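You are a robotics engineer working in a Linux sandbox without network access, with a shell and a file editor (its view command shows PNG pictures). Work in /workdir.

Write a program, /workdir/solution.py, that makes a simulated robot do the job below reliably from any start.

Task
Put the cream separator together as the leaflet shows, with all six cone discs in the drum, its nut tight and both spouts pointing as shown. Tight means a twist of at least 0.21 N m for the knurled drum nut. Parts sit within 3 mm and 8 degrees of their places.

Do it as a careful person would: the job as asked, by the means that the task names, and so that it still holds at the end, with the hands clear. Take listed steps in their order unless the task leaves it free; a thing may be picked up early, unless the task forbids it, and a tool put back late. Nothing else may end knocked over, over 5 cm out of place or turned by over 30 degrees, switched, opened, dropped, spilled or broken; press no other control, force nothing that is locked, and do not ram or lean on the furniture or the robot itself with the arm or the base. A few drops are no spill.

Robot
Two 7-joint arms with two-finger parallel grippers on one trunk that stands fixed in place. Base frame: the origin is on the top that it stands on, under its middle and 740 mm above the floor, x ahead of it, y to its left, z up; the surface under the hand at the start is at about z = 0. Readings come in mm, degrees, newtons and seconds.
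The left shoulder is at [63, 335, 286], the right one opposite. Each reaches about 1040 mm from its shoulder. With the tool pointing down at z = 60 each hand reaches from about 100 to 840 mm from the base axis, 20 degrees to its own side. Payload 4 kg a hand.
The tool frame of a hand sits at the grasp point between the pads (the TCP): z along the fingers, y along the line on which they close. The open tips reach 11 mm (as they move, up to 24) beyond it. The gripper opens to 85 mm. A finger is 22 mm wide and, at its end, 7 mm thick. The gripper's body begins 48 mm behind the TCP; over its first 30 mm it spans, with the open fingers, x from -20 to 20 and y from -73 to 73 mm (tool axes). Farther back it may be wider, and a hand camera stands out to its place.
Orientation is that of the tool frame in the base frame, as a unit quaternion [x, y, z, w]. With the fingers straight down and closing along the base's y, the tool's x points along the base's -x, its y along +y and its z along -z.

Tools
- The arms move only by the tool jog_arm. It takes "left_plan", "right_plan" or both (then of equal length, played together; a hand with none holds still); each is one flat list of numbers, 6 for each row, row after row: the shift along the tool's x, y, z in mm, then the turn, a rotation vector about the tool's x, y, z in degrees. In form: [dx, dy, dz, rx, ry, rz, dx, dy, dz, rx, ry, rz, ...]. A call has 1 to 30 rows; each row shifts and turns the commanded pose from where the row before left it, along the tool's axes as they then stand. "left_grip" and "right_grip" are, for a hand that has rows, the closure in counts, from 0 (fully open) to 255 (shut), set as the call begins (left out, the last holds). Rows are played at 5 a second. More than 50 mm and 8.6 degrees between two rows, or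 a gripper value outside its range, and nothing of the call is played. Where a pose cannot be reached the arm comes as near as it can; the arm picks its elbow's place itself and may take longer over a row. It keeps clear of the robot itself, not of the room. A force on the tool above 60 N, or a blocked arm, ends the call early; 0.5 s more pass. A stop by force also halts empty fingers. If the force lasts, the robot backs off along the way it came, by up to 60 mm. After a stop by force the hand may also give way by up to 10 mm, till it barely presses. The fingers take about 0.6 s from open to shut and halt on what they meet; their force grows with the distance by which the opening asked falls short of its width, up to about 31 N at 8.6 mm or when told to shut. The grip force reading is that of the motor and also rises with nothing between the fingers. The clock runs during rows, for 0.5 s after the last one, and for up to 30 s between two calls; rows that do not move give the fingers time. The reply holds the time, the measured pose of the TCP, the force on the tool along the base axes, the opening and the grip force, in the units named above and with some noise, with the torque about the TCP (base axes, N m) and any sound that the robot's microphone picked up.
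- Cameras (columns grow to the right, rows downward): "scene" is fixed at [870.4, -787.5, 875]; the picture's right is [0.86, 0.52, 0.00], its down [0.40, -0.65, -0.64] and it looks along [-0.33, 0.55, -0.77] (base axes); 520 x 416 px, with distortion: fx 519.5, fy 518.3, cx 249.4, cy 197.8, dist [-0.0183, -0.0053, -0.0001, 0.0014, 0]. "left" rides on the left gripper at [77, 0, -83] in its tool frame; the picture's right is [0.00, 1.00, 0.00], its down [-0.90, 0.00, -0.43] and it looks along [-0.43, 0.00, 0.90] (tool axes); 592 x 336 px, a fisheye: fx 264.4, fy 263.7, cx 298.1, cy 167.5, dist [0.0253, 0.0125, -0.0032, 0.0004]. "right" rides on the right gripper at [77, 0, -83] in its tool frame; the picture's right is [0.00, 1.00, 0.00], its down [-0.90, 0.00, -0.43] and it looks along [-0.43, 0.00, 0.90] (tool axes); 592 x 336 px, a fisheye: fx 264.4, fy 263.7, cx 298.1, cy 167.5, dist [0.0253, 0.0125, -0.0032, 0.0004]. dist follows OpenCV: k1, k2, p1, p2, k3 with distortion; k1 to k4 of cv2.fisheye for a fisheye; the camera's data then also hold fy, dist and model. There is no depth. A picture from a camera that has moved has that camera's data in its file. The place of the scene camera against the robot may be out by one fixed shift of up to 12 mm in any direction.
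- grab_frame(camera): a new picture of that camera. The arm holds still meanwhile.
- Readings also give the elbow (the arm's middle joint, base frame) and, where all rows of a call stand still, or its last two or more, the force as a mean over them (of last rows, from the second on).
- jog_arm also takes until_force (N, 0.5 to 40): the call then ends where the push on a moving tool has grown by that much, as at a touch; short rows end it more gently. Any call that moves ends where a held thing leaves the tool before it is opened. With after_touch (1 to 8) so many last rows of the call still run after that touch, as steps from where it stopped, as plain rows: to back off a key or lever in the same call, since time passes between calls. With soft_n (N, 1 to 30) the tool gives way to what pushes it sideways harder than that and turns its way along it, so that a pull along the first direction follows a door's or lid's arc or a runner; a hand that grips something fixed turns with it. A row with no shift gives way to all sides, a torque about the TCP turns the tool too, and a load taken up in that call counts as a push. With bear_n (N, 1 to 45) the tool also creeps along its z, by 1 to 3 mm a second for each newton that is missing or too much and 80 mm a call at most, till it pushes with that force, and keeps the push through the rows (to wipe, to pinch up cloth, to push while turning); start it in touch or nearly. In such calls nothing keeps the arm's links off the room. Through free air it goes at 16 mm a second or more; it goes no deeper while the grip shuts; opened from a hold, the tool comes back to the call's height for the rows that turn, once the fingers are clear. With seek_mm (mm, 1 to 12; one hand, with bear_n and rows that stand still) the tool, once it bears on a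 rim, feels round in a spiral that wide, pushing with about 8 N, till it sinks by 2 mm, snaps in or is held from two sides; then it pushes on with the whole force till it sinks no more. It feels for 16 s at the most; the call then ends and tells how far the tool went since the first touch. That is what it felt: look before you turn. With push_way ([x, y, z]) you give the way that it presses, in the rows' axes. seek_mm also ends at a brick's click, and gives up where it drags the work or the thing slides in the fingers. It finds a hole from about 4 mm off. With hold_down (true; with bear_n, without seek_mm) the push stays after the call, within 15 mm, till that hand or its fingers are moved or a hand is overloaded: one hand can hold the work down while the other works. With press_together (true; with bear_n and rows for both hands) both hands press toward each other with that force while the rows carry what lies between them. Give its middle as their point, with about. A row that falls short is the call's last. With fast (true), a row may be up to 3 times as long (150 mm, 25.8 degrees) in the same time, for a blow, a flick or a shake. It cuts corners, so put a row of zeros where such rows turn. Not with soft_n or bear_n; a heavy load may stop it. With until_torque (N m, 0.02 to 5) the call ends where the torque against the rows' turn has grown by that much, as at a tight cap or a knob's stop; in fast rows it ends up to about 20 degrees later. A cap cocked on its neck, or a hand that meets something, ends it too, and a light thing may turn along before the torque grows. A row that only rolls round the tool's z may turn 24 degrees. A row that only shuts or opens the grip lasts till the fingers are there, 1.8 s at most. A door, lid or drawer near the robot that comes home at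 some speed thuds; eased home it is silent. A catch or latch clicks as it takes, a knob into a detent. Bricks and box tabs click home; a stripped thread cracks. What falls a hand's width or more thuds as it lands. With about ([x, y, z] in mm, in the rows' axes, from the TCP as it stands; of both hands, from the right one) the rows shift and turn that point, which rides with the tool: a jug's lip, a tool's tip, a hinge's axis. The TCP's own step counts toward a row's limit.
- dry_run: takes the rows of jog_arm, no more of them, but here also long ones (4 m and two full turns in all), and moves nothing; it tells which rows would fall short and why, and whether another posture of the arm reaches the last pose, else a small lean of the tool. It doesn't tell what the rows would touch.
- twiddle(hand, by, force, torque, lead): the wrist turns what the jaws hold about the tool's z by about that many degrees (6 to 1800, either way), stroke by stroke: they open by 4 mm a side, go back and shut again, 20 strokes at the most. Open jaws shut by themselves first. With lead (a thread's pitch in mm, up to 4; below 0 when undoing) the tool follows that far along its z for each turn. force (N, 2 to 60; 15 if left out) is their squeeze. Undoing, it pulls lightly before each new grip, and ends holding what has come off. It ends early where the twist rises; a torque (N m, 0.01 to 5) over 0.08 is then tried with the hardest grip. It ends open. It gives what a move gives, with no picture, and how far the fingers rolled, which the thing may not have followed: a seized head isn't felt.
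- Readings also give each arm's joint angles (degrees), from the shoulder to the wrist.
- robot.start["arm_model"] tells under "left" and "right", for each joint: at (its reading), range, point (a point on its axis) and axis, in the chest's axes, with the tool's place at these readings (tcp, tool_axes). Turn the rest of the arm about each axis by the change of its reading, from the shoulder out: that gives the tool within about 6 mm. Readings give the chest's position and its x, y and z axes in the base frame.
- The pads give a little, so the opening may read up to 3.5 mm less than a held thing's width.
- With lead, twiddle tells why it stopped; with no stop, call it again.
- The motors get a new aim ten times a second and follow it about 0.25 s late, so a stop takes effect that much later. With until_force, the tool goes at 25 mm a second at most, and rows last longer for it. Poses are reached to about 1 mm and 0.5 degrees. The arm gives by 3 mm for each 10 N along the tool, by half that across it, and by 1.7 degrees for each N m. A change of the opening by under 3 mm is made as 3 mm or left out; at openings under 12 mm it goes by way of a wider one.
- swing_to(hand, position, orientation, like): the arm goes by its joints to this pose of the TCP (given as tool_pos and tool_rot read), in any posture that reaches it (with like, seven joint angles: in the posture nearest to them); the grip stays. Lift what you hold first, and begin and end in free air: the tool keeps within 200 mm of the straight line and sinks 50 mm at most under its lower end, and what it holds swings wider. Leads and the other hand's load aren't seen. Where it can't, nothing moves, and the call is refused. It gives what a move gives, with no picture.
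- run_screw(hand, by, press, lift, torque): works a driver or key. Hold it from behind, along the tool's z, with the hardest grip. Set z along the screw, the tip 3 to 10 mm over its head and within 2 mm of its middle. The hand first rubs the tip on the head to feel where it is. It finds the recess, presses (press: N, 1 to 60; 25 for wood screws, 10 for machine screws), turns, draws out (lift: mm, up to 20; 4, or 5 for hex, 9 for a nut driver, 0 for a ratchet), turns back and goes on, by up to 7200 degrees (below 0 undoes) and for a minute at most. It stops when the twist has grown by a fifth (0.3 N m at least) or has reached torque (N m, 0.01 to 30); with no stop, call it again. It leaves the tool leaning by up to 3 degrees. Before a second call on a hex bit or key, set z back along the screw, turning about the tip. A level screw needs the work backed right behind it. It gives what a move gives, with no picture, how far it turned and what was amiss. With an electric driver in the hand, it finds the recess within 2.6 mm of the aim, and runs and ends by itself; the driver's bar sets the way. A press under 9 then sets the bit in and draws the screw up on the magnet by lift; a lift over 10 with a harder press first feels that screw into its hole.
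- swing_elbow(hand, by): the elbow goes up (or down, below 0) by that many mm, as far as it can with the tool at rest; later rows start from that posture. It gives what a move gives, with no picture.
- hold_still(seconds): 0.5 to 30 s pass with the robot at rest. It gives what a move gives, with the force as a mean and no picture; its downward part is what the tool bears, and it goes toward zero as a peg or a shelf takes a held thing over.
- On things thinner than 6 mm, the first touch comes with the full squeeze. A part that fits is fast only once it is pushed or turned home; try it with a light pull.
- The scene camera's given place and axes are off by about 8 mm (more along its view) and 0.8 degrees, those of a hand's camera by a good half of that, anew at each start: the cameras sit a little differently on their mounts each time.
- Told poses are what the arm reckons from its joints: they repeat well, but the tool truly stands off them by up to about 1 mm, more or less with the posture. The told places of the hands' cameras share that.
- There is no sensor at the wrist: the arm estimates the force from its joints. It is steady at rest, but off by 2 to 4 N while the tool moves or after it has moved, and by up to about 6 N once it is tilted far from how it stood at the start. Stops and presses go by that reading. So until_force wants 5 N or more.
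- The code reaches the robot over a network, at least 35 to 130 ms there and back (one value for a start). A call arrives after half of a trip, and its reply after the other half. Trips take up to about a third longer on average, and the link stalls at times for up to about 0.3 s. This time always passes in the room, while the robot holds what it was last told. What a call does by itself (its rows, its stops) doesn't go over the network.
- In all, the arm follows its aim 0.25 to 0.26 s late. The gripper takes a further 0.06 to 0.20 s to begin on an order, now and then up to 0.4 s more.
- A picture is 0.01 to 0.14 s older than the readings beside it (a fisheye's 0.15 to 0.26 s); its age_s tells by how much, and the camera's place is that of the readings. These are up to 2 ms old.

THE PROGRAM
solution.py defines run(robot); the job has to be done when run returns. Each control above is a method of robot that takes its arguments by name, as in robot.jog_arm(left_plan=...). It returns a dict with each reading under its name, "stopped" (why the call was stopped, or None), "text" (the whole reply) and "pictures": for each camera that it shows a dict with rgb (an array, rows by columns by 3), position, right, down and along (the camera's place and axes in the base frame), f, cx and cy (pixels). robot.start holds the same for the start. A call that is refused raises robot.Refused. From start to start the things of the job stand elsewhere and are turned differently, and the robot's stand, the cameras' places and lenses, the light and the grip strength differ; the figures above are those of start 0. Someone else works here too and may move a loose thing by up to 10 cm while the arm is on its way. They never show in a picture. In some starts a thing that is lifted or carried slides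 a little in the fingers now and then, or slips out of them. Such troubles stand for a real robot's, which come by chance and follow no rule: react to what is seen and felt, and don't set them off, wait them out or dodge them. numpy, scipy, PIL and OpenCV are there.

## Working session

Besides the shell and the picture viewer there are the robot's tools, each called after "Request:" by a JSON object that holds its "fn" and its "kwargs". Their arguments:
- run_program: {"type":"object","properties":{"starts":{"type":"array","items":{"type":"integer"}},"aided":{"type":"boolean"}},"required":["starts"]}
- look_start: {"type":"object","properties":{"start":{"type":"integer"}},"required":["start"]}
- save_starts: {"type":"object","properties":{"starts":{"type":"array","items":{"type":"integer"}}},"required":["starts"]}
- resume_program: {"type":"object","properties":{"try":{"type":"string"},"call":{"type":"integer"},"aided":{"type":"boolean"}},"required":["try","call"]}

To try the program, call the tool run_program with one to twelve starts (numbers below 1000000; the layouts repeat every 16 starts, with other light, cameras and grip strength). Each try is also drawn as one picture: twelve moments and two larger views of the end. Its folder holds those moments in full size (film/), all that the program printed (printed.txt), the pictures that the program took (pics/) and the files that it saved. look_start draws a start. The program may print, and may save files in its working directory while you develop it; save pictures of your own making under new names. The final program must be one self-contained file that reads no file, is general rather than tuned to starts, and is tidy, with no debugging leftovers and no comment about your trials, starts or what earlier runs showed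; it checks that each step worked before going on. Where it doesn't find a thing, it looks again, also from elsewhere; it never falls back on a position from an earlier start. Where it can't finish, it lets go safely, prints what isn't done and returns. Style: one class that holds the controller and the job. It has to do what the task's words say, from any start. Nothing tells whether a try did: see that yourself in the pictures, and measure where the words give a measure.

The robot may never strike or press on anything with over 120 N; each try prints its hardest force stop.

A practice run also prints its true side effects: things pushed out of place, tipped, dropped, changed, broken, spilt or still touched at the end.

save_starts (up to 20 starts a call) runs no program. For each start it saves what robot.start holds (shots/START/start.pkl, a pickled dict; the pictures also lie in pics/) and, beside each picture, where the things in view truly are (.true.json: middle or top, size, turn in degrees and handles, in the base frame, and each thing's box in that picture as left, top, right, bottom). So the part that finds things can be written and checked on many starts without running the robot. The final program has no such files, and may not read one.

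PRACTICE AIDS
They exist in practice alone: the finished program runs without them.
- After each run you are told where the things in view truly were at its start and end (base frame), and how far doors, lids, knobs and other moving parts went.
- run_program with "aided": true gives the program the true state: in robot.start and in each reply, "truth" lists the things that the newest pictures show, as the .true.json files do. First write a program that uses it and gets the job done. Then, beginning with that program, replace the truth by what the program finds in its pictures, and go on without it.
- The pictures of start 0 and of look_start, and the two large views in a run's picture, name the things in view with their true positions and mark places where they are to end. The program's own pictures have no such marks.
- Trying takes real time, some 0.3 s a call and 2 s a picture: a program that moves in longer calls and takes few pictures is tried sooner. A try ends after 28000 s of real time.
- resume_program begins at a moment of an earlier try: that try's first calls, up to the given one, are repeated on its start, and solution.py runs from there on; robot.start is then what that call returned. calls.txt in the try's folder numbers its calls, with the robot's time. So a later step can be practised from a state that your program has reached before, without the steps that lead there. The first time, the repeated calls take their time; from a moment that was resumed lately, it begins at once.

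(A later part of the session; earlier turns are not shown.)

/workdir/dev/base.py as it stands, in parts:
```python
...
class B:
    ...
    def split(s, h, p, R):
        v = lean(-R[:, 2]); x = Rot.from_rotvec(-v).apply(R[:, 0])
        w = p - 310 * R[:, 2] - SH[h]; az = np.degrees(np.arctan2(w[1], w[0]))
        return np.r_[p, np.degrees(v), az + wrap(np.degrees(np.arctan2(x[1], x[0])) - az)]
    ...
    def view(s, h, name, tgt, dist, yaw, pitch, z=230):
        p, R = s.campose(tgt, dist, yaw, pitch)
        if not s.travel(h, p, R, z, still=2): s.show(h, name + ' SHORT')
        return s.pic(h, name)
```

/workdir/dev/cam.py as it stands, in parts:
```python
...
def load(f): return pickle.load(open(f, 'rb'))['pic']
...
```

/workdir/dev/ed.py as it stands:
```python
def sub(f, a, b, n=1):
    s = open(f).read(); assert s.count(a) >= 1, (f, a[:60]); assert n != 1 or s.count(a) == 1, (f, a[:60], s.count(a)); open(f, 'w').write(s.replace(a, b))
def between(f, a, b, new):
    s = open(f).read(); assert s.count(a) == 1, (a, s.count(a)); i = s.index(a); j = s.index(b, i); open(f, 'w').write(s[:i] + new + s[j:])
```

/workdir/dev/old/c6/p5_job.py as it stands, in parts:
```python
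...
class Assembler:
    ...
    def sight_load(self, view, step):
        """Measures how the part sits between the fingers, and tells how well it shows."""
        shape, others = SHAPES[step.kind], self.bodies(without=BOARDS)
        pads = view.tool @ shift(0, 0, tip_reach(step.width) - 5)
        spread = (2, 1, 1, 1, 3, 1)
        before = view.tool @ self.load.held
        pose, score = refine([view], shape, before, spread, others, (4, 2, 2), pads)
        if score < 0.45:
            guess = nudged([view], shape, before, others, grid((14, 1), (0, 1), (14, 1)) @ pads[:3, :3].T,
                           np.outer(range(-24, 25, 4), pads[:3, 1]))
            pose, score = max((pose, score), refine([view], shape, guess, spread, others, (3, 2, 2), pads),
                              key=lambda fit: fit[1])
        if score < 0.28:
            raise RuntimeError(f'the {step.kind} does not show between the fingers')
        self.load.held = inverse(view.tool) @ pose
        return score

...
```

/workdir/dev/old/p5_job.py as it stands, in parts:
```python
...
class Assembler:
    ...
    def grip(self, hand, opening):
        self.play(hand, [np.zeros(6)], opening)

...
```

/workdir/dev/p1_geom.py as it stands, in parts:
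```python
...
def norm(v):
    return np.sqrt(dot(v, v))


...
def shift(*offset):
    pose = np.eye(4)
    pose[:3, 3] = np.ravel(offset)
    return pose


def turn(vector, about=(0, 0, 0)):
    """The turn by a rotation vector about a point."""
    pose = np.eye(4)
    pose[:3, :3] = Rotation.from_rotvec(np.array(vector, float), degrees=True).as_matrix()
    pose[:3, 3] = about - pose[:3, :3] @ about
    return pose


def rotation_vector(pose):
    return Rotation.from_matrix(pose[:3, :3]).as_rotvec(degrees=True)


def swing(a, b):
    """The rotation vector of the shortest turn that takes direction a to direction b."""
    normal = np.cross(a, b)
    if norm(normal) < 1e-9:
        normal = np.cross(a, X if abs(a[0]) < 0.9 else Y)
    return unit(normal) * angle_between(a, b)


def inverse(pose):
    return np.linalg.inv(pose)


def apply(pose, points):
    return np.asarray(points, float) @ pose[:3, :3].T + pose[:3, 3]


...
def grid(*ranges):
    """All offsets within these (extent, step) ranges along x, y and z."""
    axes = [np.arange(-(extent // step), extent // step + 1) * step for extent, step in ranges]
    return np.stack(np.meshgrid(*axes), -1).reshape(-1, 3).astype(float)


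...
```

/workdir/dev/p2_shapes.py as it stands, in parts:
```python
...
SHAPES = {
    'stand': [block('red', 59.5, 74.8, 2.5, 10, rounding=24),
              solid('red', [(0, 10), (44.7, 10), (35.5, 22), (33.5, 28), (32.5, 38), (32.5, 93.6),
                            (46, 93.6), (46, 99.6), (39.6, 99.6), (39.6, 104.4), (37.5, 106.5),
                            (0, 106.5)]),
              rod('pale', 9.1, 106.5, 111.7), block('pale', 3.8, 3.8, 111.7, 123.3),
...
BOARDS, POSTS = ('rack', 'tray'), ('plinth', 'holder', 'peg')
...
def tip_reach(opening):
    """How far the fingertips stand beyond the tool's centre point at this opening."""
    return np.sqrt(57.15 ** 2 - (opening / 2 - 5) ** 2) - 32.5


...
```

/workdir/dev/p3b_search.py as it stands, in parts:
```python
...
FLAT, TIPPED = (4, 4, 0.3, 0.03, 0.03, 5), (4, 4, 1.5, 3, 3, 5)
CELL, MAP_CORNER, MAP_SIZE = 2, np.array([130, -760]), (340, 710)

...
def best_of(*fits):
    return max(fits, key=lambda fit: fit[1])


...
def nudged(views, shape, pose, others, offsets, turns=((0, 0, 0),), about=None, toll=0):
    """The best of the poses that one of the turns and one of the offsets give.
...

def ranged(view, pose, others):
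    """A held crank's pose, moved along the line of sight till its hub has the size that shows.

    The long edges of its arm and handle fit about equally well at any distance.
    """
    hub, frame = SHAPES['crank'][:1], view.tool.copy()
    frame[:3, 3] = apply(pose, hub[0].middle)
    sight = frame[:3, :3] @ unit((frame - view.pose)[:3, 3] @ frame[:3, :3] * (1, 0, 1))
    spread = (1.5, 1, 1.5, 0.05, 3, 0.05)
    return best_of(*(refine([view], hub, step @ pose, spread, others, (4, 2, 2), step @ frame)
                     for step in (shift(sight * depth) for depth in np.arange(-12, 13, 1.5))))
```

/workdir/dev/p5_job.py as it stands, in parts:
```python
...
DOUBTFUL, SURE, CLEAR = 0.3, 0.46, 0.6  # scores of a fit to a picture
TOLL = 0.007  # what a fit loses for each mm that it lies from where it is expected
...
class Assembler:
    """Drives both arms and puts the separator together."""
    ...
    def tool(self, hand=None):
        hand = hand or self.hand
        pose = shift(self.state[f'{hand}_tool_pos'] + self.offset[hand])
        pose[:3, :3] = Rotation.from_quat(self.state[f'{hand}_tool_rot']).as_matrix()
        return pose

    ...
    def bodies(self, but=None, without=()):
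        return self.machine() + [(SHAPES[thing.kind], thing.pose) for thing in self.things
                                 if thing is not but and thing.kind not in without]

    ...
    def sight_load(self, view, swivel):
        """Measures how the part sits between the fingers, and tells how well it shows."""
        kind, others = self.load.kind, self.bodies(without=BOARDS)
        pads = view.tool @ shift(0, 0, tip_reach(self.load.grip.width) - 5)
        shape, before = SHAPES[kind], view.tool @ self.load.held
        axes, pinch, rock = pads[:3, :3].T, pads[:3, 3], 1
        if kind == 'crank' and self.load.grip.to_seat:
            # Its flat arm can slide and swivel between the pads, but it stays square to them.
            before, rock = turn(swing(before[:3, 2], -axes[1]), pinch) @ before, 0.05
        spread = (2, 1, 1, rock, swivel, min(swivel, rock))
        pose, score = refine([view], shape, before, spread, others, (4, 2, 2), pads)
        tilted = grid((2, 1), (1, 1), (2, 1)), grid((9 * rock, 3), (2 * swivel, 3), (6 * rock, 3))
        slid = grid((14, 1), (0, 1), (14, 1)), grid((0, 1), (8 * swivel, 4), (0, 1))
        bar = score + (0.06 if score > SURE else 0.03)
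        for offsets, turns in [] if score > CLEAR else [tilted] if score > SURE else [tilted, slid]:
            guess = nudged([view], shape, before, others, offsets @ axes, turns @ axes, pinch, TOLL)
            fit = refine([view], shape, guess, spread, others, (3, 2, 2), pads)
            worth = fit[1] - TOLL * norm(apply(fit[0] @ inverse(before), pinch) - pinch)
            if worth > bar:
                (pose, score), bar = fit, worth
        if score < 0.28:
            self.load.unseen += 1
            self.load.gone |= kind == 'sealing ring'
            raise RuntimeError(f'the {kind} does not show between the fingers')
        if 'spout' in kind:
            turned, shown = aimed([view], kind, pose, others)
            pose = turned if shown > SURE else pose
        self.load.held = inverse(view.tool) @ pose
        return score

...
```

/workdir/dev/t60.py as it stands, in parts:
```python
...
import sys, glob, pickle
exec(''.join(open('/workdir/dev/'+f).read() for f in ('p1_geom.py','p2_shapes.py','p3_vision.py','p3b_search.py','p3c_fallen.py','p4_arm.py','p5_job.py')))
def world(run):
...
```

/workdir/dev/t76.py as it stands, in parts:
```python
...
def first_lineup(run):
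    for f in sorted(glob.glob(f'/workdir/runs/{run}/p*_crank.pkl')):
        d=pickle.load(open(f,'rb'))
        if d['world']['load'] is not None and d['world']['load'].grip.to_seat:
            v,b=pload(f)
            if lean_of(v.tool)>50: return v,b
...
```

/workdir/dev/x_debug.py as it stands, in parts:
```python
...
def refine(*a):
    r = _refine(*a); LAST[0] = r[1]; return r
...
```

```bash
cd /workdir/dev; export OMP_NUM_THREADS=1 OPENBLAS_NUM_THREADS=1; cat > t78.py <<'EOF'
"""held crank: scores over the swivel"""
exec(open('t76.py').read().split("if __name__=='__main__':\n  D")[0])
import time
runs=[r.split('/')[-1] for r in sorted(glob.glob('/workdir/runs/06[356]_start*')+glob.glob('/workdir/runs/05[478]_start*')+glob.glob('/workdir/runs/04[69]_start*'))][int(sys.argv[1])::2]
S=range(-24,25,4)
for run in runs:
    r=first_lineup(run)
    if not r: continue
    v,b=r; others=b.bodies(without=BOARDS); shape=SHAPES['crank']; hub=shape[:1]
    before=v.tool@b.load.held; axes=v.tool[:3,:3].T; frame=v.tool.copy(); frame[:3,3]=apply(before,hub[0].middle)
    before=turn(swing(before[:3,2],-axes[1]),frame[:3,3])@before
    offs=grid((14,0.7),(0.6,0.6),(14,0.7))@axes; out=[]; t=time.time()
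    for a in S:
        g=turn(axes[1]*a,frame[:3,3])@before
        g=nudged([v],hub,g,others,offs); fr=shift(apply(g,hub[0].middle)-frame[:3,3])@frame
        p,s=refine([v],hub,g,(2,1,2,.05,.05,.05),others,(3,2,2),fr)
        w=refine([v],shape,p,[0.02]*6,others,[2])[1]
        out.append((s,w,(apply(p,hub[0].middle)-frame[:3,3])@axes.T))
    k=np.argmax([o[0] for o in out]); k2=np.argmax([o[0]+o[1] for o in out])
    print(run[:3],run[-3:],' '.join(f'{o[0]*100:.0f}' for o in out),'|',' '.join(f'{o[1]*100:.0f}' for o in out),S[k],S[k2],out[k2][2].round(1),f'{time.time()-t:.1f}',flush=True)
EOF
(python3 t78.py 0 > /tmp/a0.txt &  python3 t78.py 1 > /tmp/a1.txt; wait); sort /tmp/a0.txt /tmp/a1.txt | cut -c1-200
```

```text
046 102 50 59 63 67 70 72 70 67 56 54 52 50 50 | 41 42 41 42 48 48 51 36 30 29 28 24 23 -4 0 [ 0.   0.1 -0.3] 0.5
046 103 53 64 67 69 71 78 79 70 50 52 51 51 44 | 51 51 49 47 48 53 53 39 29 28 28 23 21 0 0 [ 0.3 -0.3 -0.6] 0.4
046 104 57 64 62 63 65 74 76 65 61 57 54 45 38 | 53 54 50 49 50 52 61 45 42 35 32 26 20 0 0 [ 0.1  0.1 -0. ] 0.5
046 105 58 61 61 66 69 74 71 69 64 59 54 50 19 | 40 33 30 32 34 38 43 30 27 26 27 24 16 -4 0 [ 0.2 -0.3 -0.5] 0.4
046 106 57 62 68 72 77 81 79 71 65 59 58 54 46 | 50 50 51 51 51 57 64 43 42 31 29 28 25 -4 0 [ 0.6  0.  -0.8] 0.5
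046 107 54 63 66 70 71 73 75 68 61 58 52 56 46 | 52 52 53 52 51 51 51 39 38 37 32 31 20 0 0 [ 1.2 -0.6 -1.9] 0.4
046 108 59 64 65 66 70 78 80 66 58 57 57 50 50 | 56 57 58 57 61 60 68 45 43 39 37 38 38 0 0 [0.2 0.4 0. ] 0.4
046 109 56 61 66 66 70 74 78 73 65 56 58 53 53 | 59 62 57 54 52 53 61 48 46 38 35 35 31 0 0 [ 0.2 -0.3 -0.4] 0.5
046 110 55 63 66 69 70 77 81 73 58 61 56 54 52 | 48 52 47 48 46 51 55 41 34 33 26 29 23 0 0 [ 0.1 -0.3 -0.5] 0.4
046 111 50 57 62 64 64 70 71 68 57 53 53 52 46 | 40 43 43 42 44 48 53 40 33 25 25 21 21 0 0 [ 0.4  0.7 -0.7] 0.5
046 112 56 60 66 66 72 76 77 66 59 60 58 56 53 | 53 54 55 55 57 54 62 48 45 41 35 33 27 0 0 [-0.  -0.2  0.9] 0.4
046 113 50 58 61 61 64 69 70 66 61 56 53 52 41 | 35 37 37 38 41 43 47 33 32 30 30 27 20 0 0 [ 0.6 -0.  -1.2] 0.5
049 114 55 63 69 64 71 78 78 69 58 59 56 56 50 | 46 48 53 48 50 48 53 37 32 30 26 24 22 -4 0 [ 0.4  0.5 -0.1] 0.4
049 115 51 55 63 68 68 75 77 72 63 58 56 54 49 | 39 40 42 42 44 49 52 40 32 27 25 23 20 0 0 [-0.4 -0.7  0.1] 0.5
049 116 53 61 67 65 70 75 76 69 59 54 53 51 47 | 45 45 45 43 45 50 55 37 31 27 26 23 21 0 0 [ 0.1 -0.8 -0.5] 0.4
049 117 60 68 70 68 68 70 78 76 62 53 56 51 52 | 42 42 41 37 38 38 49 36 30 23 24 27 21 0 0 [ 0.3  0.1 -0.2] 0.5
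049 118 52 56 65 65 65 67 76 74 66 56 53 52 40 | 33 35 37 35 35 33 38 43 30 26 23 25 25 0 4 [0.4 0.3 2.7] 0.4
049 119 49 55 62 64 67 74 71 70 57 55 55 54 47 | 50 50 51 47 45 47 51 41 34 31 31 32 21 -4 0 [ 0.5 -0.6 -1.2] 0.5
049 120 48 54 60 64 64 66 70 70 60 54 51 48 46 | 33 37 38 40 40 42 43 36 30 26 23 23 20 0 0 [-0.4  0.7  0. ] 0.4
049 121 47 61 69 70 71 75 79 74 65 59 56 51 49 | 27 34 37 41 42 47 51 40 35 34 27 31 28 0 0 [-0.  -0.1 -0.1] 0.5
049 122 58 71 78 78 79 81 76 64 50 46 45 45 45 | 44 49 50 53 57 56 45 37 32 25 21 20 19 -4 -4 [-4.5 -0.3  9.2] 0.4
049 123 54 58 63 63 61 66 70 65 60 51 51 52 51 | 57 54 53 51 51 50 53 45 37 30 29 29 30 0 0 [ 0.2  0.6 -0.7] 0.5
049 124 53 58 59 61 64 69 69 63 55 50 51 48 36 | 46 44 43 42 42 42 49 34 31 27 29 26 20 -4 0 [ 0.3  0.1 -0.5] 0.4
049 125 55 61 64 65 63 67 73 71 63 59 56 52 48 | 46 49 48 48 44 48 53 40 31 26 24 21 20 0 0 [ 0.5 -0.9  0.5] 0.5
054 150 53 60 65 66 67 72 71 70 61 59 54 51 46 | 37 40 39 40 43 47 48 42 33 29 26 25 24 -4 -4 [ 0.9  0.2 -2. ] 0.4
054 151 54 59 60 64 66 75 72 65 59 51 51 51 48 | 51 53 51 49 47 43 50 38 33 32 27 22 21 -4 0 [ 0.6 -0.2 -0.1] 0.5
054 152 50 57 61 67 65 71 74 74 62 53 53 52 53 | 43 46 45 48 47 49 51 42 33 31 29 26 27 4 0 [ 0.3  0.5 -0.2] 0.4
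054 153 52 57 63 66 67 70 71 69 57 55 55 53 51 | 40 41 43 45 47 51 55 38 30 28 26 28 24 0 0 [ 0.2 -0.8 -0.9] 0.5
054 154 65 66 64 67 71 78 81 69 64 57 57 54 46 | 53 51 47 47 51 54 63 40 38 28 28 33 30 0 0 [0.  0.5 0. ] 0.4
054 155 54 61 66 65 70 75 75 72 58 56 55 50 44 | 50 52 52 48 49 55 59 44 33 27 24 22 19 0 0 [ 0.6 -0.4 -0.7] 0.5
054 156 55 60 65 66 67 75 77 68 54 49 54 49 49 | 47 48 49 47 44 49 56 38 34 31 30 26 29 0 0 [ 0.2 -0.4 -0.2] 0.4
054 157 54 55 54 59 60 58 65 67 57 56 53 52 47 | 52 51 45 46 45 48 50 45 42 40 40 41 35 4 0 [ 0.4  0.2 -1.7] 0.6
054 158 51 58 60 61 63 66 71 66 59 55 52 51 46 | 37 42 43 45 43 45 47 41 34 31 29 27 26 0 0 [-0.2  0.4  0.2] 0.4
054 159 51 60 60 60 62 72 72 61 53 49 51 37 45 | 43 46 48 47 48 48 55 36 25 23 25 17 19 -4 0 [ 0.6 -0.4 -1.3] 0.5
054 160 57 66 72 72 72 79 84 83 68 64 61 56 38 | 53 57 56 53 43 46 49 55 34 31 25 30 15 0 4 [3.4 0.5 3.1] 0.5
054 161 58 61 64 66 68 70 80 77 65 57 55 52 51 | 51 50 49 49 52 54 60 47 38 30 29 27 24 0 0 [ 0.4 -0.3 -0.5] 0.5
057 151 55 61 62 62 66 72 72 64 59 56 55 42 49 | 48 47 46 46 46 41 49 35 31 33 29 17 20 0 0 [ 0.3 -0.  -0.3] 0.4
057 171 53 55 61 62 63 66 70 68 62 62 58 57 54 | 33 38 41 41 41 43 47 38 37 36 34 36 33 0 0 [-0.1  0.3  0.8] 0.6
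057 172 49 55 59 57 60 68 72 67 54 51 48 45 36 | 41 45 45 42 44 48 49 41 38 36 32 26 24 0 0 [-0.3  0.1  0.1] 0.5
057 173 51 58 61 61 62 66 72 69 60 56 53 50 45 | 36 38 37 37 37 40 47 33 28 24 22 22 18 0 0 [ 0.  -0.7  0.3] 0.5
057 174 57 65 66 64 67 72 73 65 56 56 54 52 54 | 51 58 59 58 58 61 62 49 41 40 37 35 29 0 0 [ 0.4  0.1 -0.4] 0.4
057 175 53 52 55 61 63 68 73 69 54 53 50 48 47 | 52 51 51 50 49 49 52 45 38 36 36 29 26 0 0 [-0.1 -0.3  0. ] 0.5
057 176 52 61 62 62 65 70 75 68 56 54 53 50 46 | 46 48 48 44 42 39 51 35 28 24 24 21 19 0 0 [-0.2  0.1  0.6] 0.5
057 177 56 64 66 69 70 73 77 71 60 56 56 54 50 | 51 56 55 53 53 56 58 44 39 35 38 34 25 0 0 [ 0.8 -0.1 -0.6] 0.5
057 178 57 58 58 60 63 68 66 59 53 49 51 49 37 | 47 47 44 41 40 36 44 31 30 27 26 21 18 -4 0 [ 0.7 -0.4 -0.7] 0.4
057 179 55 61 60 62 67 70 73 73 63 51 45 44 54 | 50 48 43 41 42 45 51 42 38 38 28 26 31 4 0 [-0.1 -0.1  0.8] 0.5
057 180 51 58 59 54 62 69 71 66 55 51 49 38 52 | 47 49 50 47 51 50 57 43 39 36 33 27 44 0 0 [ 0.2  0.9 -0.3] 0.5
057 181 51 60 64 62 66 66 75 67 58 58 54 54 52 | 47 52 53 49 46 49 56 42 39 39 30 32 31 0 0 [ 0.5 -0.9 -0.3] 0.5
058 174 58 65 69 66 67 79 83 76 55 56 62 59 54 | 51 57 60 59 59 56 60 50 38 38 37 35 32 0 0 [0.9 0.6 2. ] 0.4
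058 175 57 57 64 69 71 81 82 73 59 53 56 53 47 | 60 58 59 59 54 57 57 49 43 39 36 33 27 0 0 [-0.3 -0.2  0.8] 0.5
058 179 52 60 60 62 62 67 70 73 61 54 46 42 39 | 50 50 48 45 42 42 51 42 37 38 30 24 21 4 0 [0.7 0.  0.4] 0.5
058 180 50 57 56 56 59 68 69 64 52 51 47 45 34 | 46 48 46 47 45 46 51 36 30 31 30 31 22 0 0 [ 0.2 -0.4 -0.2] 0.6
058 182 54 61 68 68 69 70 73 72 59 53 52 49 43 | 41 41 41 42 44 47 55 42 31 25 23 21 18 0 0 [ 0.1 -0.1  0.2] 0.4
058 183 54 62 65 66 69 75 75 71 61 55 57 52 52 | 42 44 46 47 50 49 49 36 31 28 27 25 22 0 -4 [ 0.1 -0.4 -0.2] 0.5
058 184 48 58 62 68 67 70 74 73 65 52 48 48 44 | 39 44 45 47 49 53 52 45 35 27 22 22 22 0 0 [-0.1 -0.   0.7] 0.5
058 185 53 60 67 68 69 77 74 64 48 48 52 48 50 | 48 49 51 50 49 49 47 37 26 26 29 26 22 -4 -4 [ 0.2  0.4 -0.1] 0.5
058 186 40 44 52 56 58 61 63 60 56 50 45 40 35 | 46 47 48 52 50 46 49 45 40 27 23 26 24 0 0 [-0.  -0.5 -1.4] 0.5
058 187 51 55 61 64 67 70 69 65 49 51 50 49 50 | 53 53 53 50 49 49 51 41 36 33 29 27 25 -4 0 [ 0.4 -0.2 -0.1] 0.5
058 188 46 55 64 69 74 81 78 70 61 55 52 49 43 | 32 32 32 33 36 40 44 32 31 29 26 27 27 -4 0 [-0.   0.2 -0.4] 0.5
058 189 53 57 65 70 68 70 72 69 59 57 55 53 52 | 40 42 44 47 44 47 50 36 29 27 26 27 21 0 0 [0.1 0.5 0.2] 0.5
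063 212 56 63 66 67 71 76 79 73 64 59 56 55 46 | 51 54 51 49 49 50 64 46 32 27 25 24 21 0 0 [-0.3 -0.2  0.3] 0.4
063 215 53 60 62 58 63 70 71 62 50 50 50 49 48 | 40 46 46 47 47 49 55 37 30 32 33 32 41 0 0 [ 0.3 -0.7 -0.4] 0.6
063 216 48 59 64 70 68 72 78 74 63 54 45 51 54 | 49 52 52 51 47 47 51 45 40 39 32 27 23 0 0 [ 0.5  0.1 -0.3] 0.5
063 217 48 49 47 56 60 60 58 54 53 54 50 28 41 | 35 34 30 33 35 31 37 28 30 29 33 23 25 -4 0 [ 0.9 -0.4 -0.6] 0.6
063 221 58 64 65 62 63 68 72 71 63 59 57 58 53 | 47 51 49 50 49 51 54 37 33 31 28 29 22 0 0 [ 0.4  0.  -0.5] 0.5
063 222 53 59 61 60 63 72 76 66 55 56 53 49 41 | 40 44 45 44 46 48 55 39 28 25 27 22 20 0 0 [-0.7  0.1 -0.4] 0.5
063 223 58 66 66 64 67 73 80 73 63 59 58 56 50 | 50 51 49 45 44 49 56 38 32 32 30 23 23 0 0 [ 0.2 -0.8 -0.2] 0.5
063 224 51 59 64 62 63 72 75 68 55 53 48 48 43 | 47 47 49 49 46 47 50 37 30 27 27 23 18 0 0 [ 0.3  0.7 -0.9] 0.5
063 225 48 58 67 71 73 78 77 73 65 58 50 49 44 | 30 34 35 34 36 41 44 33 28 25 22 24 23 -4 0 [ 0.4  0.  -0.4] 0.4
063 226 61 64 63 62 66 73 74 65 51 50 57 56 55 | 50 57 54 53 54 52 57 38 30 29 34 32 26 0 0 [-0.3 -0.3  0.4] 0.5
065 227 54 58 51 56 60 63 69 68 56 53 60 55 53 | 33 38 34 39 40 44 50 42 35 34 34 32 32 0 0 [ 0.4 -0.2 -0.5] 0.6
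065 228 53 62 65 62 65 75 80 67 59 57 54 50 51 | 40 45 46 45 49 47 57 37 32 35 34 36 42 0 0 [ 0.3 -0.7 -0.5] 0.6
065 229 55 64 66 67 70 78 79 69 61 58 54 50 38 | 45 48 48 48 52 49 57 40 32 26 24 21 18 0 0 [ 0.8  0.5 -0.7] 0.5
065 230 50 63 65 63 65 74 77 67 59 55 52 49 36 | 45 48 46 42 42 46 56 38 29 26 25 21 16 0 0 [ 0.3  0.5 -0.6] 0.4
065 231 56 65 64 63 64 75 75 65 59 55 51 48 39 | 48 51 51 51 50 44 51 35 31 30 27 21 20 -4 0 [ 0.4  0.  -0.6] 0.5
065 232 47 59 63 71 71 73 75 69 62 57 49 47 46 | 38 46 49 49 49 52 56 47 40 36 32 26 26 0 0 [-0.1 -0.2  0.5] 0.4
065 233 59 67 67 65 67 75 78 78 63 59 55 55 55 | 54 58 56 53 52 54 52 51 45 42 39 31 26 4 0 [-0.2  0.   2. ] 0.5
065 234 57 64 66 68 71 75 79 69 59 59 52 49 42 | 55 53 47 47 46 47 53 38 32 28 27 28 21 0 0 [-0.5 -0.3  0.8] 0.4
065 235 55 64 61 66 70 73 71 71 61 54 50 48 44 | 48 52 54 57 59 59 60 47 40 36 28 32 20 -4 -4 [ 0.8 -0.5 -0.5] 0.5
065 236 56 64 63 64 67 74 75 64 59 54 52 49 39 | 36 38 36 37 41 42 52 36 29 26 30 24 25 0 0 [ 0.3 -0.4 -0.3] 0.4
065 237 58 62 63 67 69 72 72 72 62 52 56 54 42 | 44 42 41 42 44 49 53 41 30 26 25 22 16 0 0 [-0.2  0.3  0.2] 0.5
065 238 57 61 65 61 60 65 73 80 69 60 59 55 52 | 51 52 51 44 43 39 49 60 37 29 24 28 22 4 4 [0.4 0.4 3.5] 0.4
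066 239 41 48 57 64 69 69 65 63 57 51 45 41 30 | 28 28 30 31 33 36 37 28 26 25 20 18 16 -4 -4 [0.  0.9 0.8] 0.5
066 240 53 58 61 61 64 71 72 67 55 53 52 50 47 | 44 50 47 46 46 51 49 42 36 29 25 20 19 0 -4 [-0.4 -0.6  0.1] 0.5
066 241 46 54 63 65 66 72 70 64 55 48 53 51 46 | 47 49 56 55 55 55 57 44 38 34 36 29 26 -4 0 [ 0.4  0.5 -0.7] 0.5
066 242 54 53 60 62 65 64 65 62 55 51 47 42 44 | 35 32 32 34 36 33 41 29 26 23 22 16 17 -8 0 [0.3 0.4 0.5] 0.4
066 243 53 57 58 61 65 73 72 68 60 55 51 51 51 | 52 51 48 46 49 53 55 36 35 33 39 39 42 -4 0 [0.  0.3 0.4] 0.5
066 244 59 64 66 63 67 65 74 76 67 60 59 58 53 | 53 56 56 53 54 41 45 56 45 36 28 31 23 4 4 [-0.6 -0.6  4.2] 0.4
066 245 51 63 64 66 67 74 74 67 61 59 54 52 46 | 38 43 47 50 53 50 57 38 31 28 24 21 21 0 0 [ 0.5 -0.6 -0.9] 0.5
066 246 53 60 62 62 65 75 78 73 64 60 53 51 44 | 48 51 51 48 48 48 61 42 35 29 22 24 21 0 0 [ 0.2 -0.4 -0.2] 0.4
066 247 52 63 70 72 71 75 78 77 65 54 51 48 47 | 48 51 55 57 57 55 63 49 40 31 25 23 22 0 0 [ 0.3  0.1 -0.1] 0.5
066 248 61 65 65 69 68 74 73 65 57 52 53 47 45 | 33 35 34 35 41 47 41 32 27 25 24 23 21 -4 -4 [-3.   0.2  4.7] 0.4
066 249 48 54 58 61 61 66 66 66 55 48 45 50 41 | 33 35 35 37 33 35 42 31 29 25 27 35 24 0 0 [ 0.6 -0.3 -0.3] 0.5
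066 250 49 55 62 67 70 72 72 68 61 58 55 54 41 | 45 44 46 46 48 48 49 35 31 28 25 24 17 -4 0 [-0.  -0.1  0.3] 0.4
```

```bash
cd /workdir/dev; export OMP_NUM_THREADS=1 OPENBLAS_NUM_THREADS=1; python3 - <<'EOF'
from ed import *
s=open('p3b_search.py').read(); s=s[:s.index('def ranged(')]
s+='''def held_part(view, shape, before, pads, swivel, others):
    """The pose of a part that may have tilted or slid between the pads, and how well it shows."""
    axes, pinch, spread = pads[:3, :3].T, pads[:3, 3], (2, 1, 1, 1, swivel, min(swivel, 1))
    pose, score = refine([view], shape, before, spread, others, (4, 2, 2), pads)
    tilted = grid((2, 1), (1, 1), (2, 1)), grid((9, 3), (2 * swivel, 3), (6, 3))
    slid = grid((14, 1), (0, 1), (14, 1)), grid((0, 1), (8 * swivel, 4), (0, 1))
    bar = score + (0.06 if score > SURE else 0.03)
    for offsets, turns in [] if score > CLEAR else [tilted] if score > SURE else [tilted, slid]:
        guess = nudged([view], shape, before, others, offsets @ axes, turns @ axes, pinch, TOLL)
        fit = refine([view], shape, guess, spread, others, (3, 2, 2), pads)
        worth = fit[1] - TOLL * norm(apply(fit[0] @ inverse(before), pinch) - pinch)
        if worth > bar:
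            (pose, score), bar = fit, worth
    return pose, score


def held_crank(view, before, others):
    """The same for the crank, whose flat arm can slide and swivel but stays square to the pads.

    Its hub tells where it is, as the long edges of the rest fit at any distance from the camera.
    """
    shape, axes, fits = SHAPES['crank'], view.tool[:3, :3].T, []
    hub, offsets = shape[:1], grid((14, 0.7), (0.6, 0.6), (14, 0.7)) @ axes
    square = turn(swing(before[:3, 2], -axes[1]), apply(before, hub[0].middle)) @ before
    for swivel in range(-24, 25, 3):
        pose = nudged([view], hub, square @ turn(Z * swivel), others, offsets)
        pose, near = refine([view], hub, pose, (2, 2, 1, 0.05, 0.05, 0.05), others, (3, 2, 2), pose)
        pose, whole = refine([view], shape, pose, (*[0.02] * 5, 2), others, (3, 2), pose)
        fits.append((pose, (near + whole) / 2 - abs(swivel) / 500))
    return best_of(*fits)
'''
open('p3b_search.py','w').write(s)
between('p5_job.py','''        kind, others = self.load.kind, self.bodies(without=BOARDS)
        pads =''','''        if score < 0.28:''','''        kind, grip, others = self.load.kind, self.load.grip, self.bodies(without=BOARDS)
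        before, pads = view.tool @ self.load.held, view.tool @ shift(0, 0, tip_reach(grip.width) - 5)
        pose, score = (held_crank(view, before, others) if kind == 'crank' and grip.to_seat
                       else held_part(view, SHAPES[kind], before, pads, swivel, others))
''')
EOF
grep -n "DOUBTFUL, SURE\|^TOLL" p*.py; grep -n "def sight_load" -A18 p5_job.py; awk 'length>100{print FILENAME": "FNR}' p[1-5]*.py
cat > t77.py <<'EOF'
"""held crank: estimate from perturbed beliefs"""
exec(open('t76.py').read().split("if __name__=='__main__':\n  D")[0])
import time
runs=[r.split('/')[-1] for r in sorted(glob.glob('/workdir/runs/06[356]_start*')+glob.glob('/workdir/runs/05[478]_start*')+glob.glob('/workdir/runs/049_start*'))][int(sys.argv[1])::2]
def err(a,b): return np.r_[(apply(a,12*Z)-apply(b,12*Z))[[0,2]],rotation_vector(a@inverse(b))[1]]
E=[]
for run in runs:
    r=first_lineup(run)
    if not r: continue
    v,b=r; others=b.bodies(without=BOARDS); h0=b.load.held.copy(); rng=np.random.default_rng(1)
    def est(h):
        b.load.held=h; sc=Assembler.sight_load(b,v,3); return b.load.held,sc
    t=time.time(); n0,sc=est(h0); t=time.time()-t; line=''
    for k in range(4):
        h=shift(rng.uniform(-6,6),0,rng.uniform(-8,4))@turn(Y*rng.uniform(-7,7),np.array([0,0,15.]))@h0
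        n,s2=est(h); E.append(err(n,n0)); line+=f' {err(n,n0).round(1)}{s2:.2f}'*int((np.abs(E[-1])>(.5,.8,1.5)).any())
    print(run[:3],run[-3:],f'{sc:.2f} {t:.1f}s',err(n0,h0).round(1),'|',line,flush=True)
e=np.abs(E); print('median',np.median(e,0).round(2),'90%',np.percentile(e,90,0).round(2),'max',e.max(0).round(1))
EOF
(python3 t77.py 0 > /tmp/a0.txt &  python3 t77.py 1 > /tmp/a1.txt; wait); sort /tmp/a0.txt /tmp/a1.txt | cut -c1-200
```

```text
p5_job.py:86:DOUBTFUL, SURE, CLEAR = 0.3, 0.46, 0.6  # scores of a fit to a picture
p5_job.py:87:TOLL = 0.007  # what a fit loses for each mm that it lies from where it is expected
694:    def sight_load(self, view, swivel):
695-        """Measures how the part sits between the fingers, and tells how well it shows."""
696-        kind, grip, others = self.load.kind, self.load.grip, self.bodies(without=BOARDS)
697-        before, pads = view.tool @ self.load.held, view.tool @ shift(0, 0, tip_reach(grip.width) - 5)
698-        pose, score = (held_crank(view, before, others) if kind == 'crank' and grip.to_seat
699-                       else held_part(view, SHAPES[kind], before, pads, swivel, others))
700-        if score < 0.28:
701-            self.load.unseen += 1
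702-            self.load.gone |= kind == 'sealing ring'
703-            raise RuntimeError(f'the {kind} does not show between the fingers')
704-        if 'spout' in kind:
705-            turned, shown = aimed([view], kind, pose, others)
706-            pose = turned if shown > SURE else pose
707-        self.load.held = inverse(view.tool) @ pose
708-        return score
709-
710-    def sight_both(self, step):
711-        """Measures the load, and the stand behind it."""
712-        view, stood = self.look(), self.stand
p5_job.py: 697
049 114 0.66 0.7s [ 0.4 -0.1  0.3] | 
049 115 0.66 0.7s [-0.4  0.1  0.5] | 
049 116 0.65 0.7s [ 0.1 -0.5  0.1] | 
049 117 0.64 0.7s [ 0.3 -0.2  0.2] | 
049 118 0.60 0.7s [0.2 3.1 4. ] | 
049 119 0.61 0.6s [ 0.5 -1.2  0.1] |  [ 0.   0.1 -2.1]0.61 [-0.   0.2 -2.4]0.61
049 120 0.56 0.7s [-0.4  0.  -0.5] | 
049 121 0.65 0.6s [-0.  -0.1  0.2] |  [ 0.   0.1 -1.6]0.65
049 122 0.69 0.7s [-4.2  8.7 -6.6] |  [-0.1  0.1  1.5]0.71
049 123 0.61 0.6s [ 0.2 -0.7  0.2] |  [ 0.3 -0.8  0.3]0.61 [ 0.4 -0.9  0.2]0.60
049 124 0.60 0.6s [ 0.3 -0.5 -0.5] | 
049 125 0.64 0.7s [ 0.5  0.5 -0.3] | 
054 150 0.61 0.6s [ 0.9 -2.2  1. ] | 
054 151 0.61 0.6s [ 0.6 -0.1  0. ] |  [ 0.5 -1.   0.2]0.61
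054 152 0.63 0.7s [ 0.3 -0.2 -0.5] | 
054 153 0.63 0.7s [ 0.3 -0.9 -0.1] |  [ 0.   0.1 -2.2]0.62
054 154 0.72 0.6s [ 0.  0. -0.] | 
054 155 0.68 0.7s [ 0.6 -0.7  0.1] | 
054 156 0.66 0.6s [ 0.2 -0.2  0.1] | 
054 157 0.58 0.8s [ 0.4 -1.7  0.4] | 
054 158 0.59 0.7s [-0.2  0.2  0.4] |  [ 0.4 -0.9  0.3]0.59
054 159 0.63 0.7s [ 0.6 -1.3 -0. ] | 
054 160 0.71 0.7s [3.4 3.1 3.4] | 
054 161 0.70 0.7s [ 0.4 -0.5 -0.2] | 
057 151 0.60 0.7s [ 0.3 -0.3 -0. ] | 
057 171 0.59 0.8s [-0.1  0.8  0.3] | 
057 172 0.61 0.8s [-0.3  0.1  0.4] | 
057 173 0.59 0.7s [0.  0.3 0.2] | 
057 174 0.68 0.7s [ 0.4 -0.4  0.1] | 
057 175 0.63 0.7s [-0.1  0.   0.2] | 
057 176 0.63 0.7s [-0.2  0.6  0. ] | 
057 177 0.68 0.7s [ 0.8 -0.6 -0. ] | 
057 178 0.55 0.7s [ 0.7 -0.7 -0. ] | 
057 179 0.61 0.7s [-0.1  0.8 -0.1] |  [ 0.3 -0.4 -1.5]0.60
057 180 0.64 0.7s [ 0.2 -0.3  0.1] | 
057 181 0.65 0.7s [ 0.5 -0.3 -0.1] | 
058 174 0.72 0.7s [0.9 2.  0.7] | 
058 175 0.70 0.6s [-0.3  0.8  0.3] |  [ 0.1 -0.1 -2.6]0.70 [ 0.1  0.  -3. ]0.70
058 179 0.60 0.7s [ 0.7  0.4 -0.2] | 
058 180 0.60 0.8s [ 0.2 -0.2  0.2] | 
058 182 0.64 0.7s [ 0.1  0.2 -0.1] | 
058 183 0.62 0.6s [ 0.2 -0.4  0.2] |  [-0.1  0.4 -5.7]0.62
058 184 0.64 0.6s [-0.1  0.7 -0.7] |  [ 0.6 -0.7 -4.2]0.62 [ 0.3 -0.8  0.5]0.63
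058 185 0.63 0.6s [ 0.1 -0.1 -3.2] |  [ 0.   0.1 -1.7]0.62 [-0.  -0.1  3.5]0.63 [ 0.2 -0.5  3.8]0.62 [ 0.2 -0.5  3.8]0.61
058 186 0.57 0.7s [ 0.  -1.7  2.8] | 
058 187 0.59 0.7s [ 0.4 -0.1 -0.3] |  [ 0.1 -0.1 -4.7]0.60 [ 0.1 -0.  -3.6]0.60
058 188 0.61 0.7s [-0.  -0.4  0.1] |  [ 0.   0.2 -4.4]0.60
058 189 0.61 0.7s [ 0.1  0.2 -0.1] | 
063 212 0.71 0.7s [-0.3  0.3  0.1] | 
063 215 0.63 0.8s [ 0.3 -0.4 -0.2] | 
063 216 0.64 0.7s [ 0.5 -0.3  0.1] |  [-0.1  0.4 -1.5]0.64
063 217 0.48 0.8s [ 0.9 -0.6 -0.4] | 
063 221 0.62 0.7s [ 0.4 -0.5 -0.2] | 
063 222 0.68 0.6s [-0.7 -0.4  0.7] | 
063 223 0.68 0.6s [ 0.2 -0.2  0.3] | 
063 224 0.64 0.7s [ 0.3 -0.9  0.5] | 
063 225 0.62 0.6s [ 0.4 -0.4  0.4] | 
063 226 0.65 0.6s [-0.3  0.4 -0.1] |  [-0.5  0.9 -0.2]0.67
065 227 0.60 0.8s [ 0.4 -0.5  0.3] | 
065 228 0.69 0.8s [ 0.3 -0.5 -0.1] | 
065 229 0.68 0.6s [ 0.8 -0.7  0.1] | 
065 230 0.69 0.7s [ 0.3 -0.6  0.5] | 
065 231 0.63 0.7s [ 0.4 -0.6  0.3] | 
065 232 0.66 0.7s [-0.1  0.5 -0.5] | 
065 233 0.70 0.6s [-0.6  2.5  1.5] | 
065 234 0.66 0.6s [-0.5  0.8  0.2] | 
065 235 0.66 0.7s [ 0.8 -0.6 -0.3] | 
065 236 0.64 0.7s [ 0.3 -0.3  0.3] | 
065 237 0.64 0.6s [-0.2  0.2  0.3] | 
065 238 0.68 0.7s [0.4 3.4 3.8] | 
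066 239 0.52 0.7s [ 0.   0.7 -2.7] |  [ 0.1 -0.  -2.2]0.53 [ 0.  -0.2  3. ]0.52 [ 0.1 -0.5  3.3]0.52 [ 0.  -0.4  3.3]0.52
066 240 0.62 0.7s [-0.6  0.2  0.4] | 
066 241 0.64 0.7s [ 0.6 -0.7 -3. ] |  [-0.1  0.1  2.3]0.64 [-0.  -0.1  2.7]0.65
066 242 0.53 0.7s [ 0.3  0.5 -0.1] |  [-0.1  0.4 -5. ]0.52 [ 0.4 -0.9  0.2]0.51
066 243 0.64 0.7s [0.  0.4 0. ] |  [ 0.5 -0.9 -0.1]0.62 [ 0.5 -0.9  0.1]0.61
066 244 0.66 0.7s [-0.6  4.3  4. ] | 
066 245 0.65 0.7s [ 0.5 -0.9  0.2] | 
066 246 0.70 0.7s [ 0.2 -0.2  0.2] | 
066 247 0.71 0.7s [ 0.3 -0.1  0.2] | 
066 248 0.60 0.7s [-3.3  5.2 -1.2] |  [ 0.3 -0.6 -3.2]0.59
066 249 0.54 0.8s [ 0.6 -0.3  0. ] | 
066 250 0.60 0.6s [-0.   0.3 -0.2] |  [ 0.4 -0.9 -0.2]0.61 [ 0.4 -0.9 -0. ]0.60 [ 0.4 -0.8 -0.3]0.61
median [0.08 0.19 0.14] 90% [0.22 0.46 0.59] max [0.6 0.9 4.4]
median [0.09 0.18 0.15] 90% [0.26 0.58 1.4 ] max [0.5 1.  5.7]
```

```bash
cd /workdir/dev; export OMP_NUM_THREADS=1 OPENBLAS_NUM_THREADS=1; python3 - <<'EOF'
from ed import *
sub('p3b_search.py','(near + whole) / 2 - abs(swivel) / 500','(near + whole) / 2 - TOLL * abs(swivel)')
a='''DOUBTFUL, SURE, CLEAR = 0.3, 0.46, 0.6  # scores of a fit to a picture
TOLL = 0.007  # what a fit loses for each mm that it lies from where it is expected
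'''
sub('p5_job.py',a,'')
sub('p3_vision.py','''CELL, MAP_CORNER, MAP_SIZE''',a.replace('each mm that','each mm or degree that')+'CELL, MAP_CORNER, MAP_SIZE') if 'CELL, MAP_CORNER, MAP_SIZE = ' in open('p3_vision.py').read() else sub('p3b_search.py','''CELL, MAP_CORNER, MAP_SIZE = ''',a.replace('each mm that','each mm or degree that')+'CELL, MAP_CORNER, MAP_SIZE = ')
between('p5_job.py','''        before, pads = view.tool @''','''        if score < 0.28:''','''        before = view.tool @ self.load.held
        if kind == 'crank' and grip.to_seat:
            pose, score = held_crank(view, before, others)
        else:
            pads = view.tool @ shift(0, 0, tip_reach(grip.width) - 5)
            pose, score = held_part(view, SHAPES[kind], before, pads, swivel, others)
''')
EOF
grep -n "DOUBTFUL, SURE" -B4 -A3 p3*.py; awk 'length>100{print FILENAME": "FNR}' p[1-5]*.py
(python3 t77.py 0 > /tmp/a0.txt &  python3 t77.py 1 > /tmp/a1.txt; wait); sort /tmp/a0.txt /tmp/a1.txt | cut -c1-200 | grep -E '\| +\[|median|[ -][2-9]\.[0-9] ?\] \|'
```

```text
p3b_search.py-4-
p3b_search.py-5-DIRECTIONS = 8
p3b_search.py-6-PAINTS = ('red', 'blue', 'yellow', 'black', 'pale')
p3b_search.py-7-FLAT, TIPPED = (4, 4, 0.3, 0.03, 0.03, 5), (4, 4, 1.5, 3, 3, 5)
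p3b_search.py:8:DOUBTFUL, SURE, CLEAR = 0.3, 0.46, 0.6  # scores of a fit to a picture
p3b_search.py-9-TOLL = 0.007  # what a fit loses for each mm or degree that it lies from where it is expected
p3b_search.py-10-CELL, MAP_CORNER, MAP_SIZE = 2, np.array([130, -760]), (340, 710)
p3b_search.py-11-
049 114 0.66 0.7s [ 0.4 -0.1  0.3] |  [ 0.   0.2 -5.3]0.64
049 115 0.66 0.6s [-0.4  0.1  0.5] |  [ 0.   0.  -2.6]0.63
049 118 0.58 0.6s [0.2 3.1 4. ] |  [-0.1  0.2 -4.2]0.53
049 119 0.61 0.6s [ 0.5 -1.2  0.1] |  [ 0.1  0.  -5. ]0.60
049 120 0.56 0.7s [-0.4  0.  -0.5] |  [ 0.3 -0.4 -1.9]0.54
049 121 0.65 0.7s [-0.  -0.1  0.2] |  [ 0.   0.1 -1.6]0.64
049 122 0.66 0.6s [-4.2  8.7 -6.6] |  [-0.1  0.1  1.5]0.71 [-0.3  0.4  2.4]0.67
049 123 0.61 0.6s [ 0.2 -0.7  0.2] |  [ 0.4 -0.9  0.2]0.60
054 150 0.61 0.6s [ 0.9 -2.2  1. ] |  [-0.1  0.4 -5.6]0.60
054 151 0.61 0.6s [ 0.6 -0.1  0. ] |  [ 0.5 -1.   0.2]0.61
054 153 0.63 0.6s [ 0.3 -0.9 -0.1] |  [ 0.   0.1 -2.2]0.60
054 158 0.59 0.7s [-0.2  0.2  0.4] |  [ 0.3 -0.4 -5.4]0.57
054 160 0.69 0.7s [3.4 3.1 3.4] | 
057 172 0.61 0.7s [-0.3  0.1  0.4] |  [ 0.   0.1 -2.5]0.59
057 174 0.68 0.6s [ 0.4 -0.4  0.1] |  [-0.2  0.7 -5. ]0.66
057 175 0.63 0.6s [-0.1  0.   0.2] |  [ 0.3 -0.6 -2.1]0.59
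057 180 0.64 0.7s [ 0.2 -0.3  0.1] |  [ 0.2 -0.1 -5.4]0.61
058 174 0.72 0.6s [0.9 2.  0.7] |  [ 0.2 -0.1 -6.4]0.70
058 175 0.70 0.7s [-0.3  0.8  0.3] |  [ 0.1 -0.1 -2.6]0.68 [ 0.1  0.  -3. ]0.68
058 180 0.60 0.8s [ 0.2 -0.2  0.2] |  [ 0.   0.1 -5.4]0.57
058 183 0.62 0.6s [ 0.2 -0.4  0.2] |  [-0.1  0.4 -5.7]0.62
058 184 0.64 0.6s [-0.1  0.7 -0.7] |  [ 0.6 -0.7 -4.2]0.62 [ 0.3 -0.8  0.5]0.63
058 185 0.62 0.7s [-0.   0.   0.4] |  [ 0.2 -0.1 -5.3]0.62
058 186 0.55 0.6s [ 0.  -1.7  2.8] |  [ 0.1  0.6 -8.1]0.54
058 187 0.59 0.6s [ 0.4 -0.1 -0.3] |  [ 0.1 -0.1 -4.7]0.60
058 189 0.61 0.7s [ 0.1  0.2 -0.1] |  [ 0.1  0.1 -4.8]0.59
063 216 0.64 0.6s [ 0.5 -0.3  0.1] |  [-0.1  0.4 -1.5]0.62
063 217 0.48 0.8s [ 0.9 -0.6 -0.4] |  [-0.3  0.6 -4.9]0.47
063 224 0.64 0.7s [ 0.3 -0.9  0.5] |  [ 0.3 -0.3 -5. ]0.59
063 226 0.65 0.7s [-0.3  0.4 -0.1] |  [-0.5  0.9 -0.2]0.67
065 231 0.63 0.7s [ 0.4 -0.6  0.3] |  [ 0.1  0.1 -5.1]0.62
065 234 0.66 0.7s [-0.5  0.8  0.2] |  [-0.   0.3 -5. ]0.62
065 235 0.66 0.7s [ 0.8 -0.6 -0.3] |  [ 0.1 -0.  -4.5]0.65
065 238 0.67 0.7s [0.4 3.4 3.8] | 
066 239 0.52 0.7s [0.  0.4 0.5] |  [ 0.1  0.2 -5.4]0.53
066 240 0.62 0.7s [-0.6  0.2  0.4] |  [ 0.2 -0.2 -5.3]0.60
066 242 0.53 0.7s [ 0.3  0.5 -0.1] |  [-0.1  0.4 -5. ]0.52 [ 0.4 -0.9  0.2]0.51
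066 243 0.64 0.7s [0.  0.4 0. ] |  [ 0.2 -0.1 -5. ]0.61 [ 0.5 -0.9 -0.1]0.62 [ 0.5 -0.9  0.1]0.61
066 245 0.65 0.8s [ 0.5 -0.9  0.2] |  [ 0.1  0.1 -5.5]0.64
066 248 0.60 0.7s [-3.3  5.2 -1.2] |  [ 0.3 -0.6 -3.2]0.59
066 249 0.54 0.8s [ 0.6 -0.3  0. ] |  [ 0.2 -0.3 -5. ]0.52
066 250 0.60 0.6s [-0.   0.3 -0.2] |  [ 0.5 -0.7 -4.9]0.60 [ 0.4 -0.9 -0. ]0.60
median [0.09 0.19 0.15] 90% [0.22 0.46 2.24] max [0.6 0.9 8.1]
median [0.1  0.2  0.15] 90% [0.28 0.58 2.2 ] max [0.5 1.  5.7]
```

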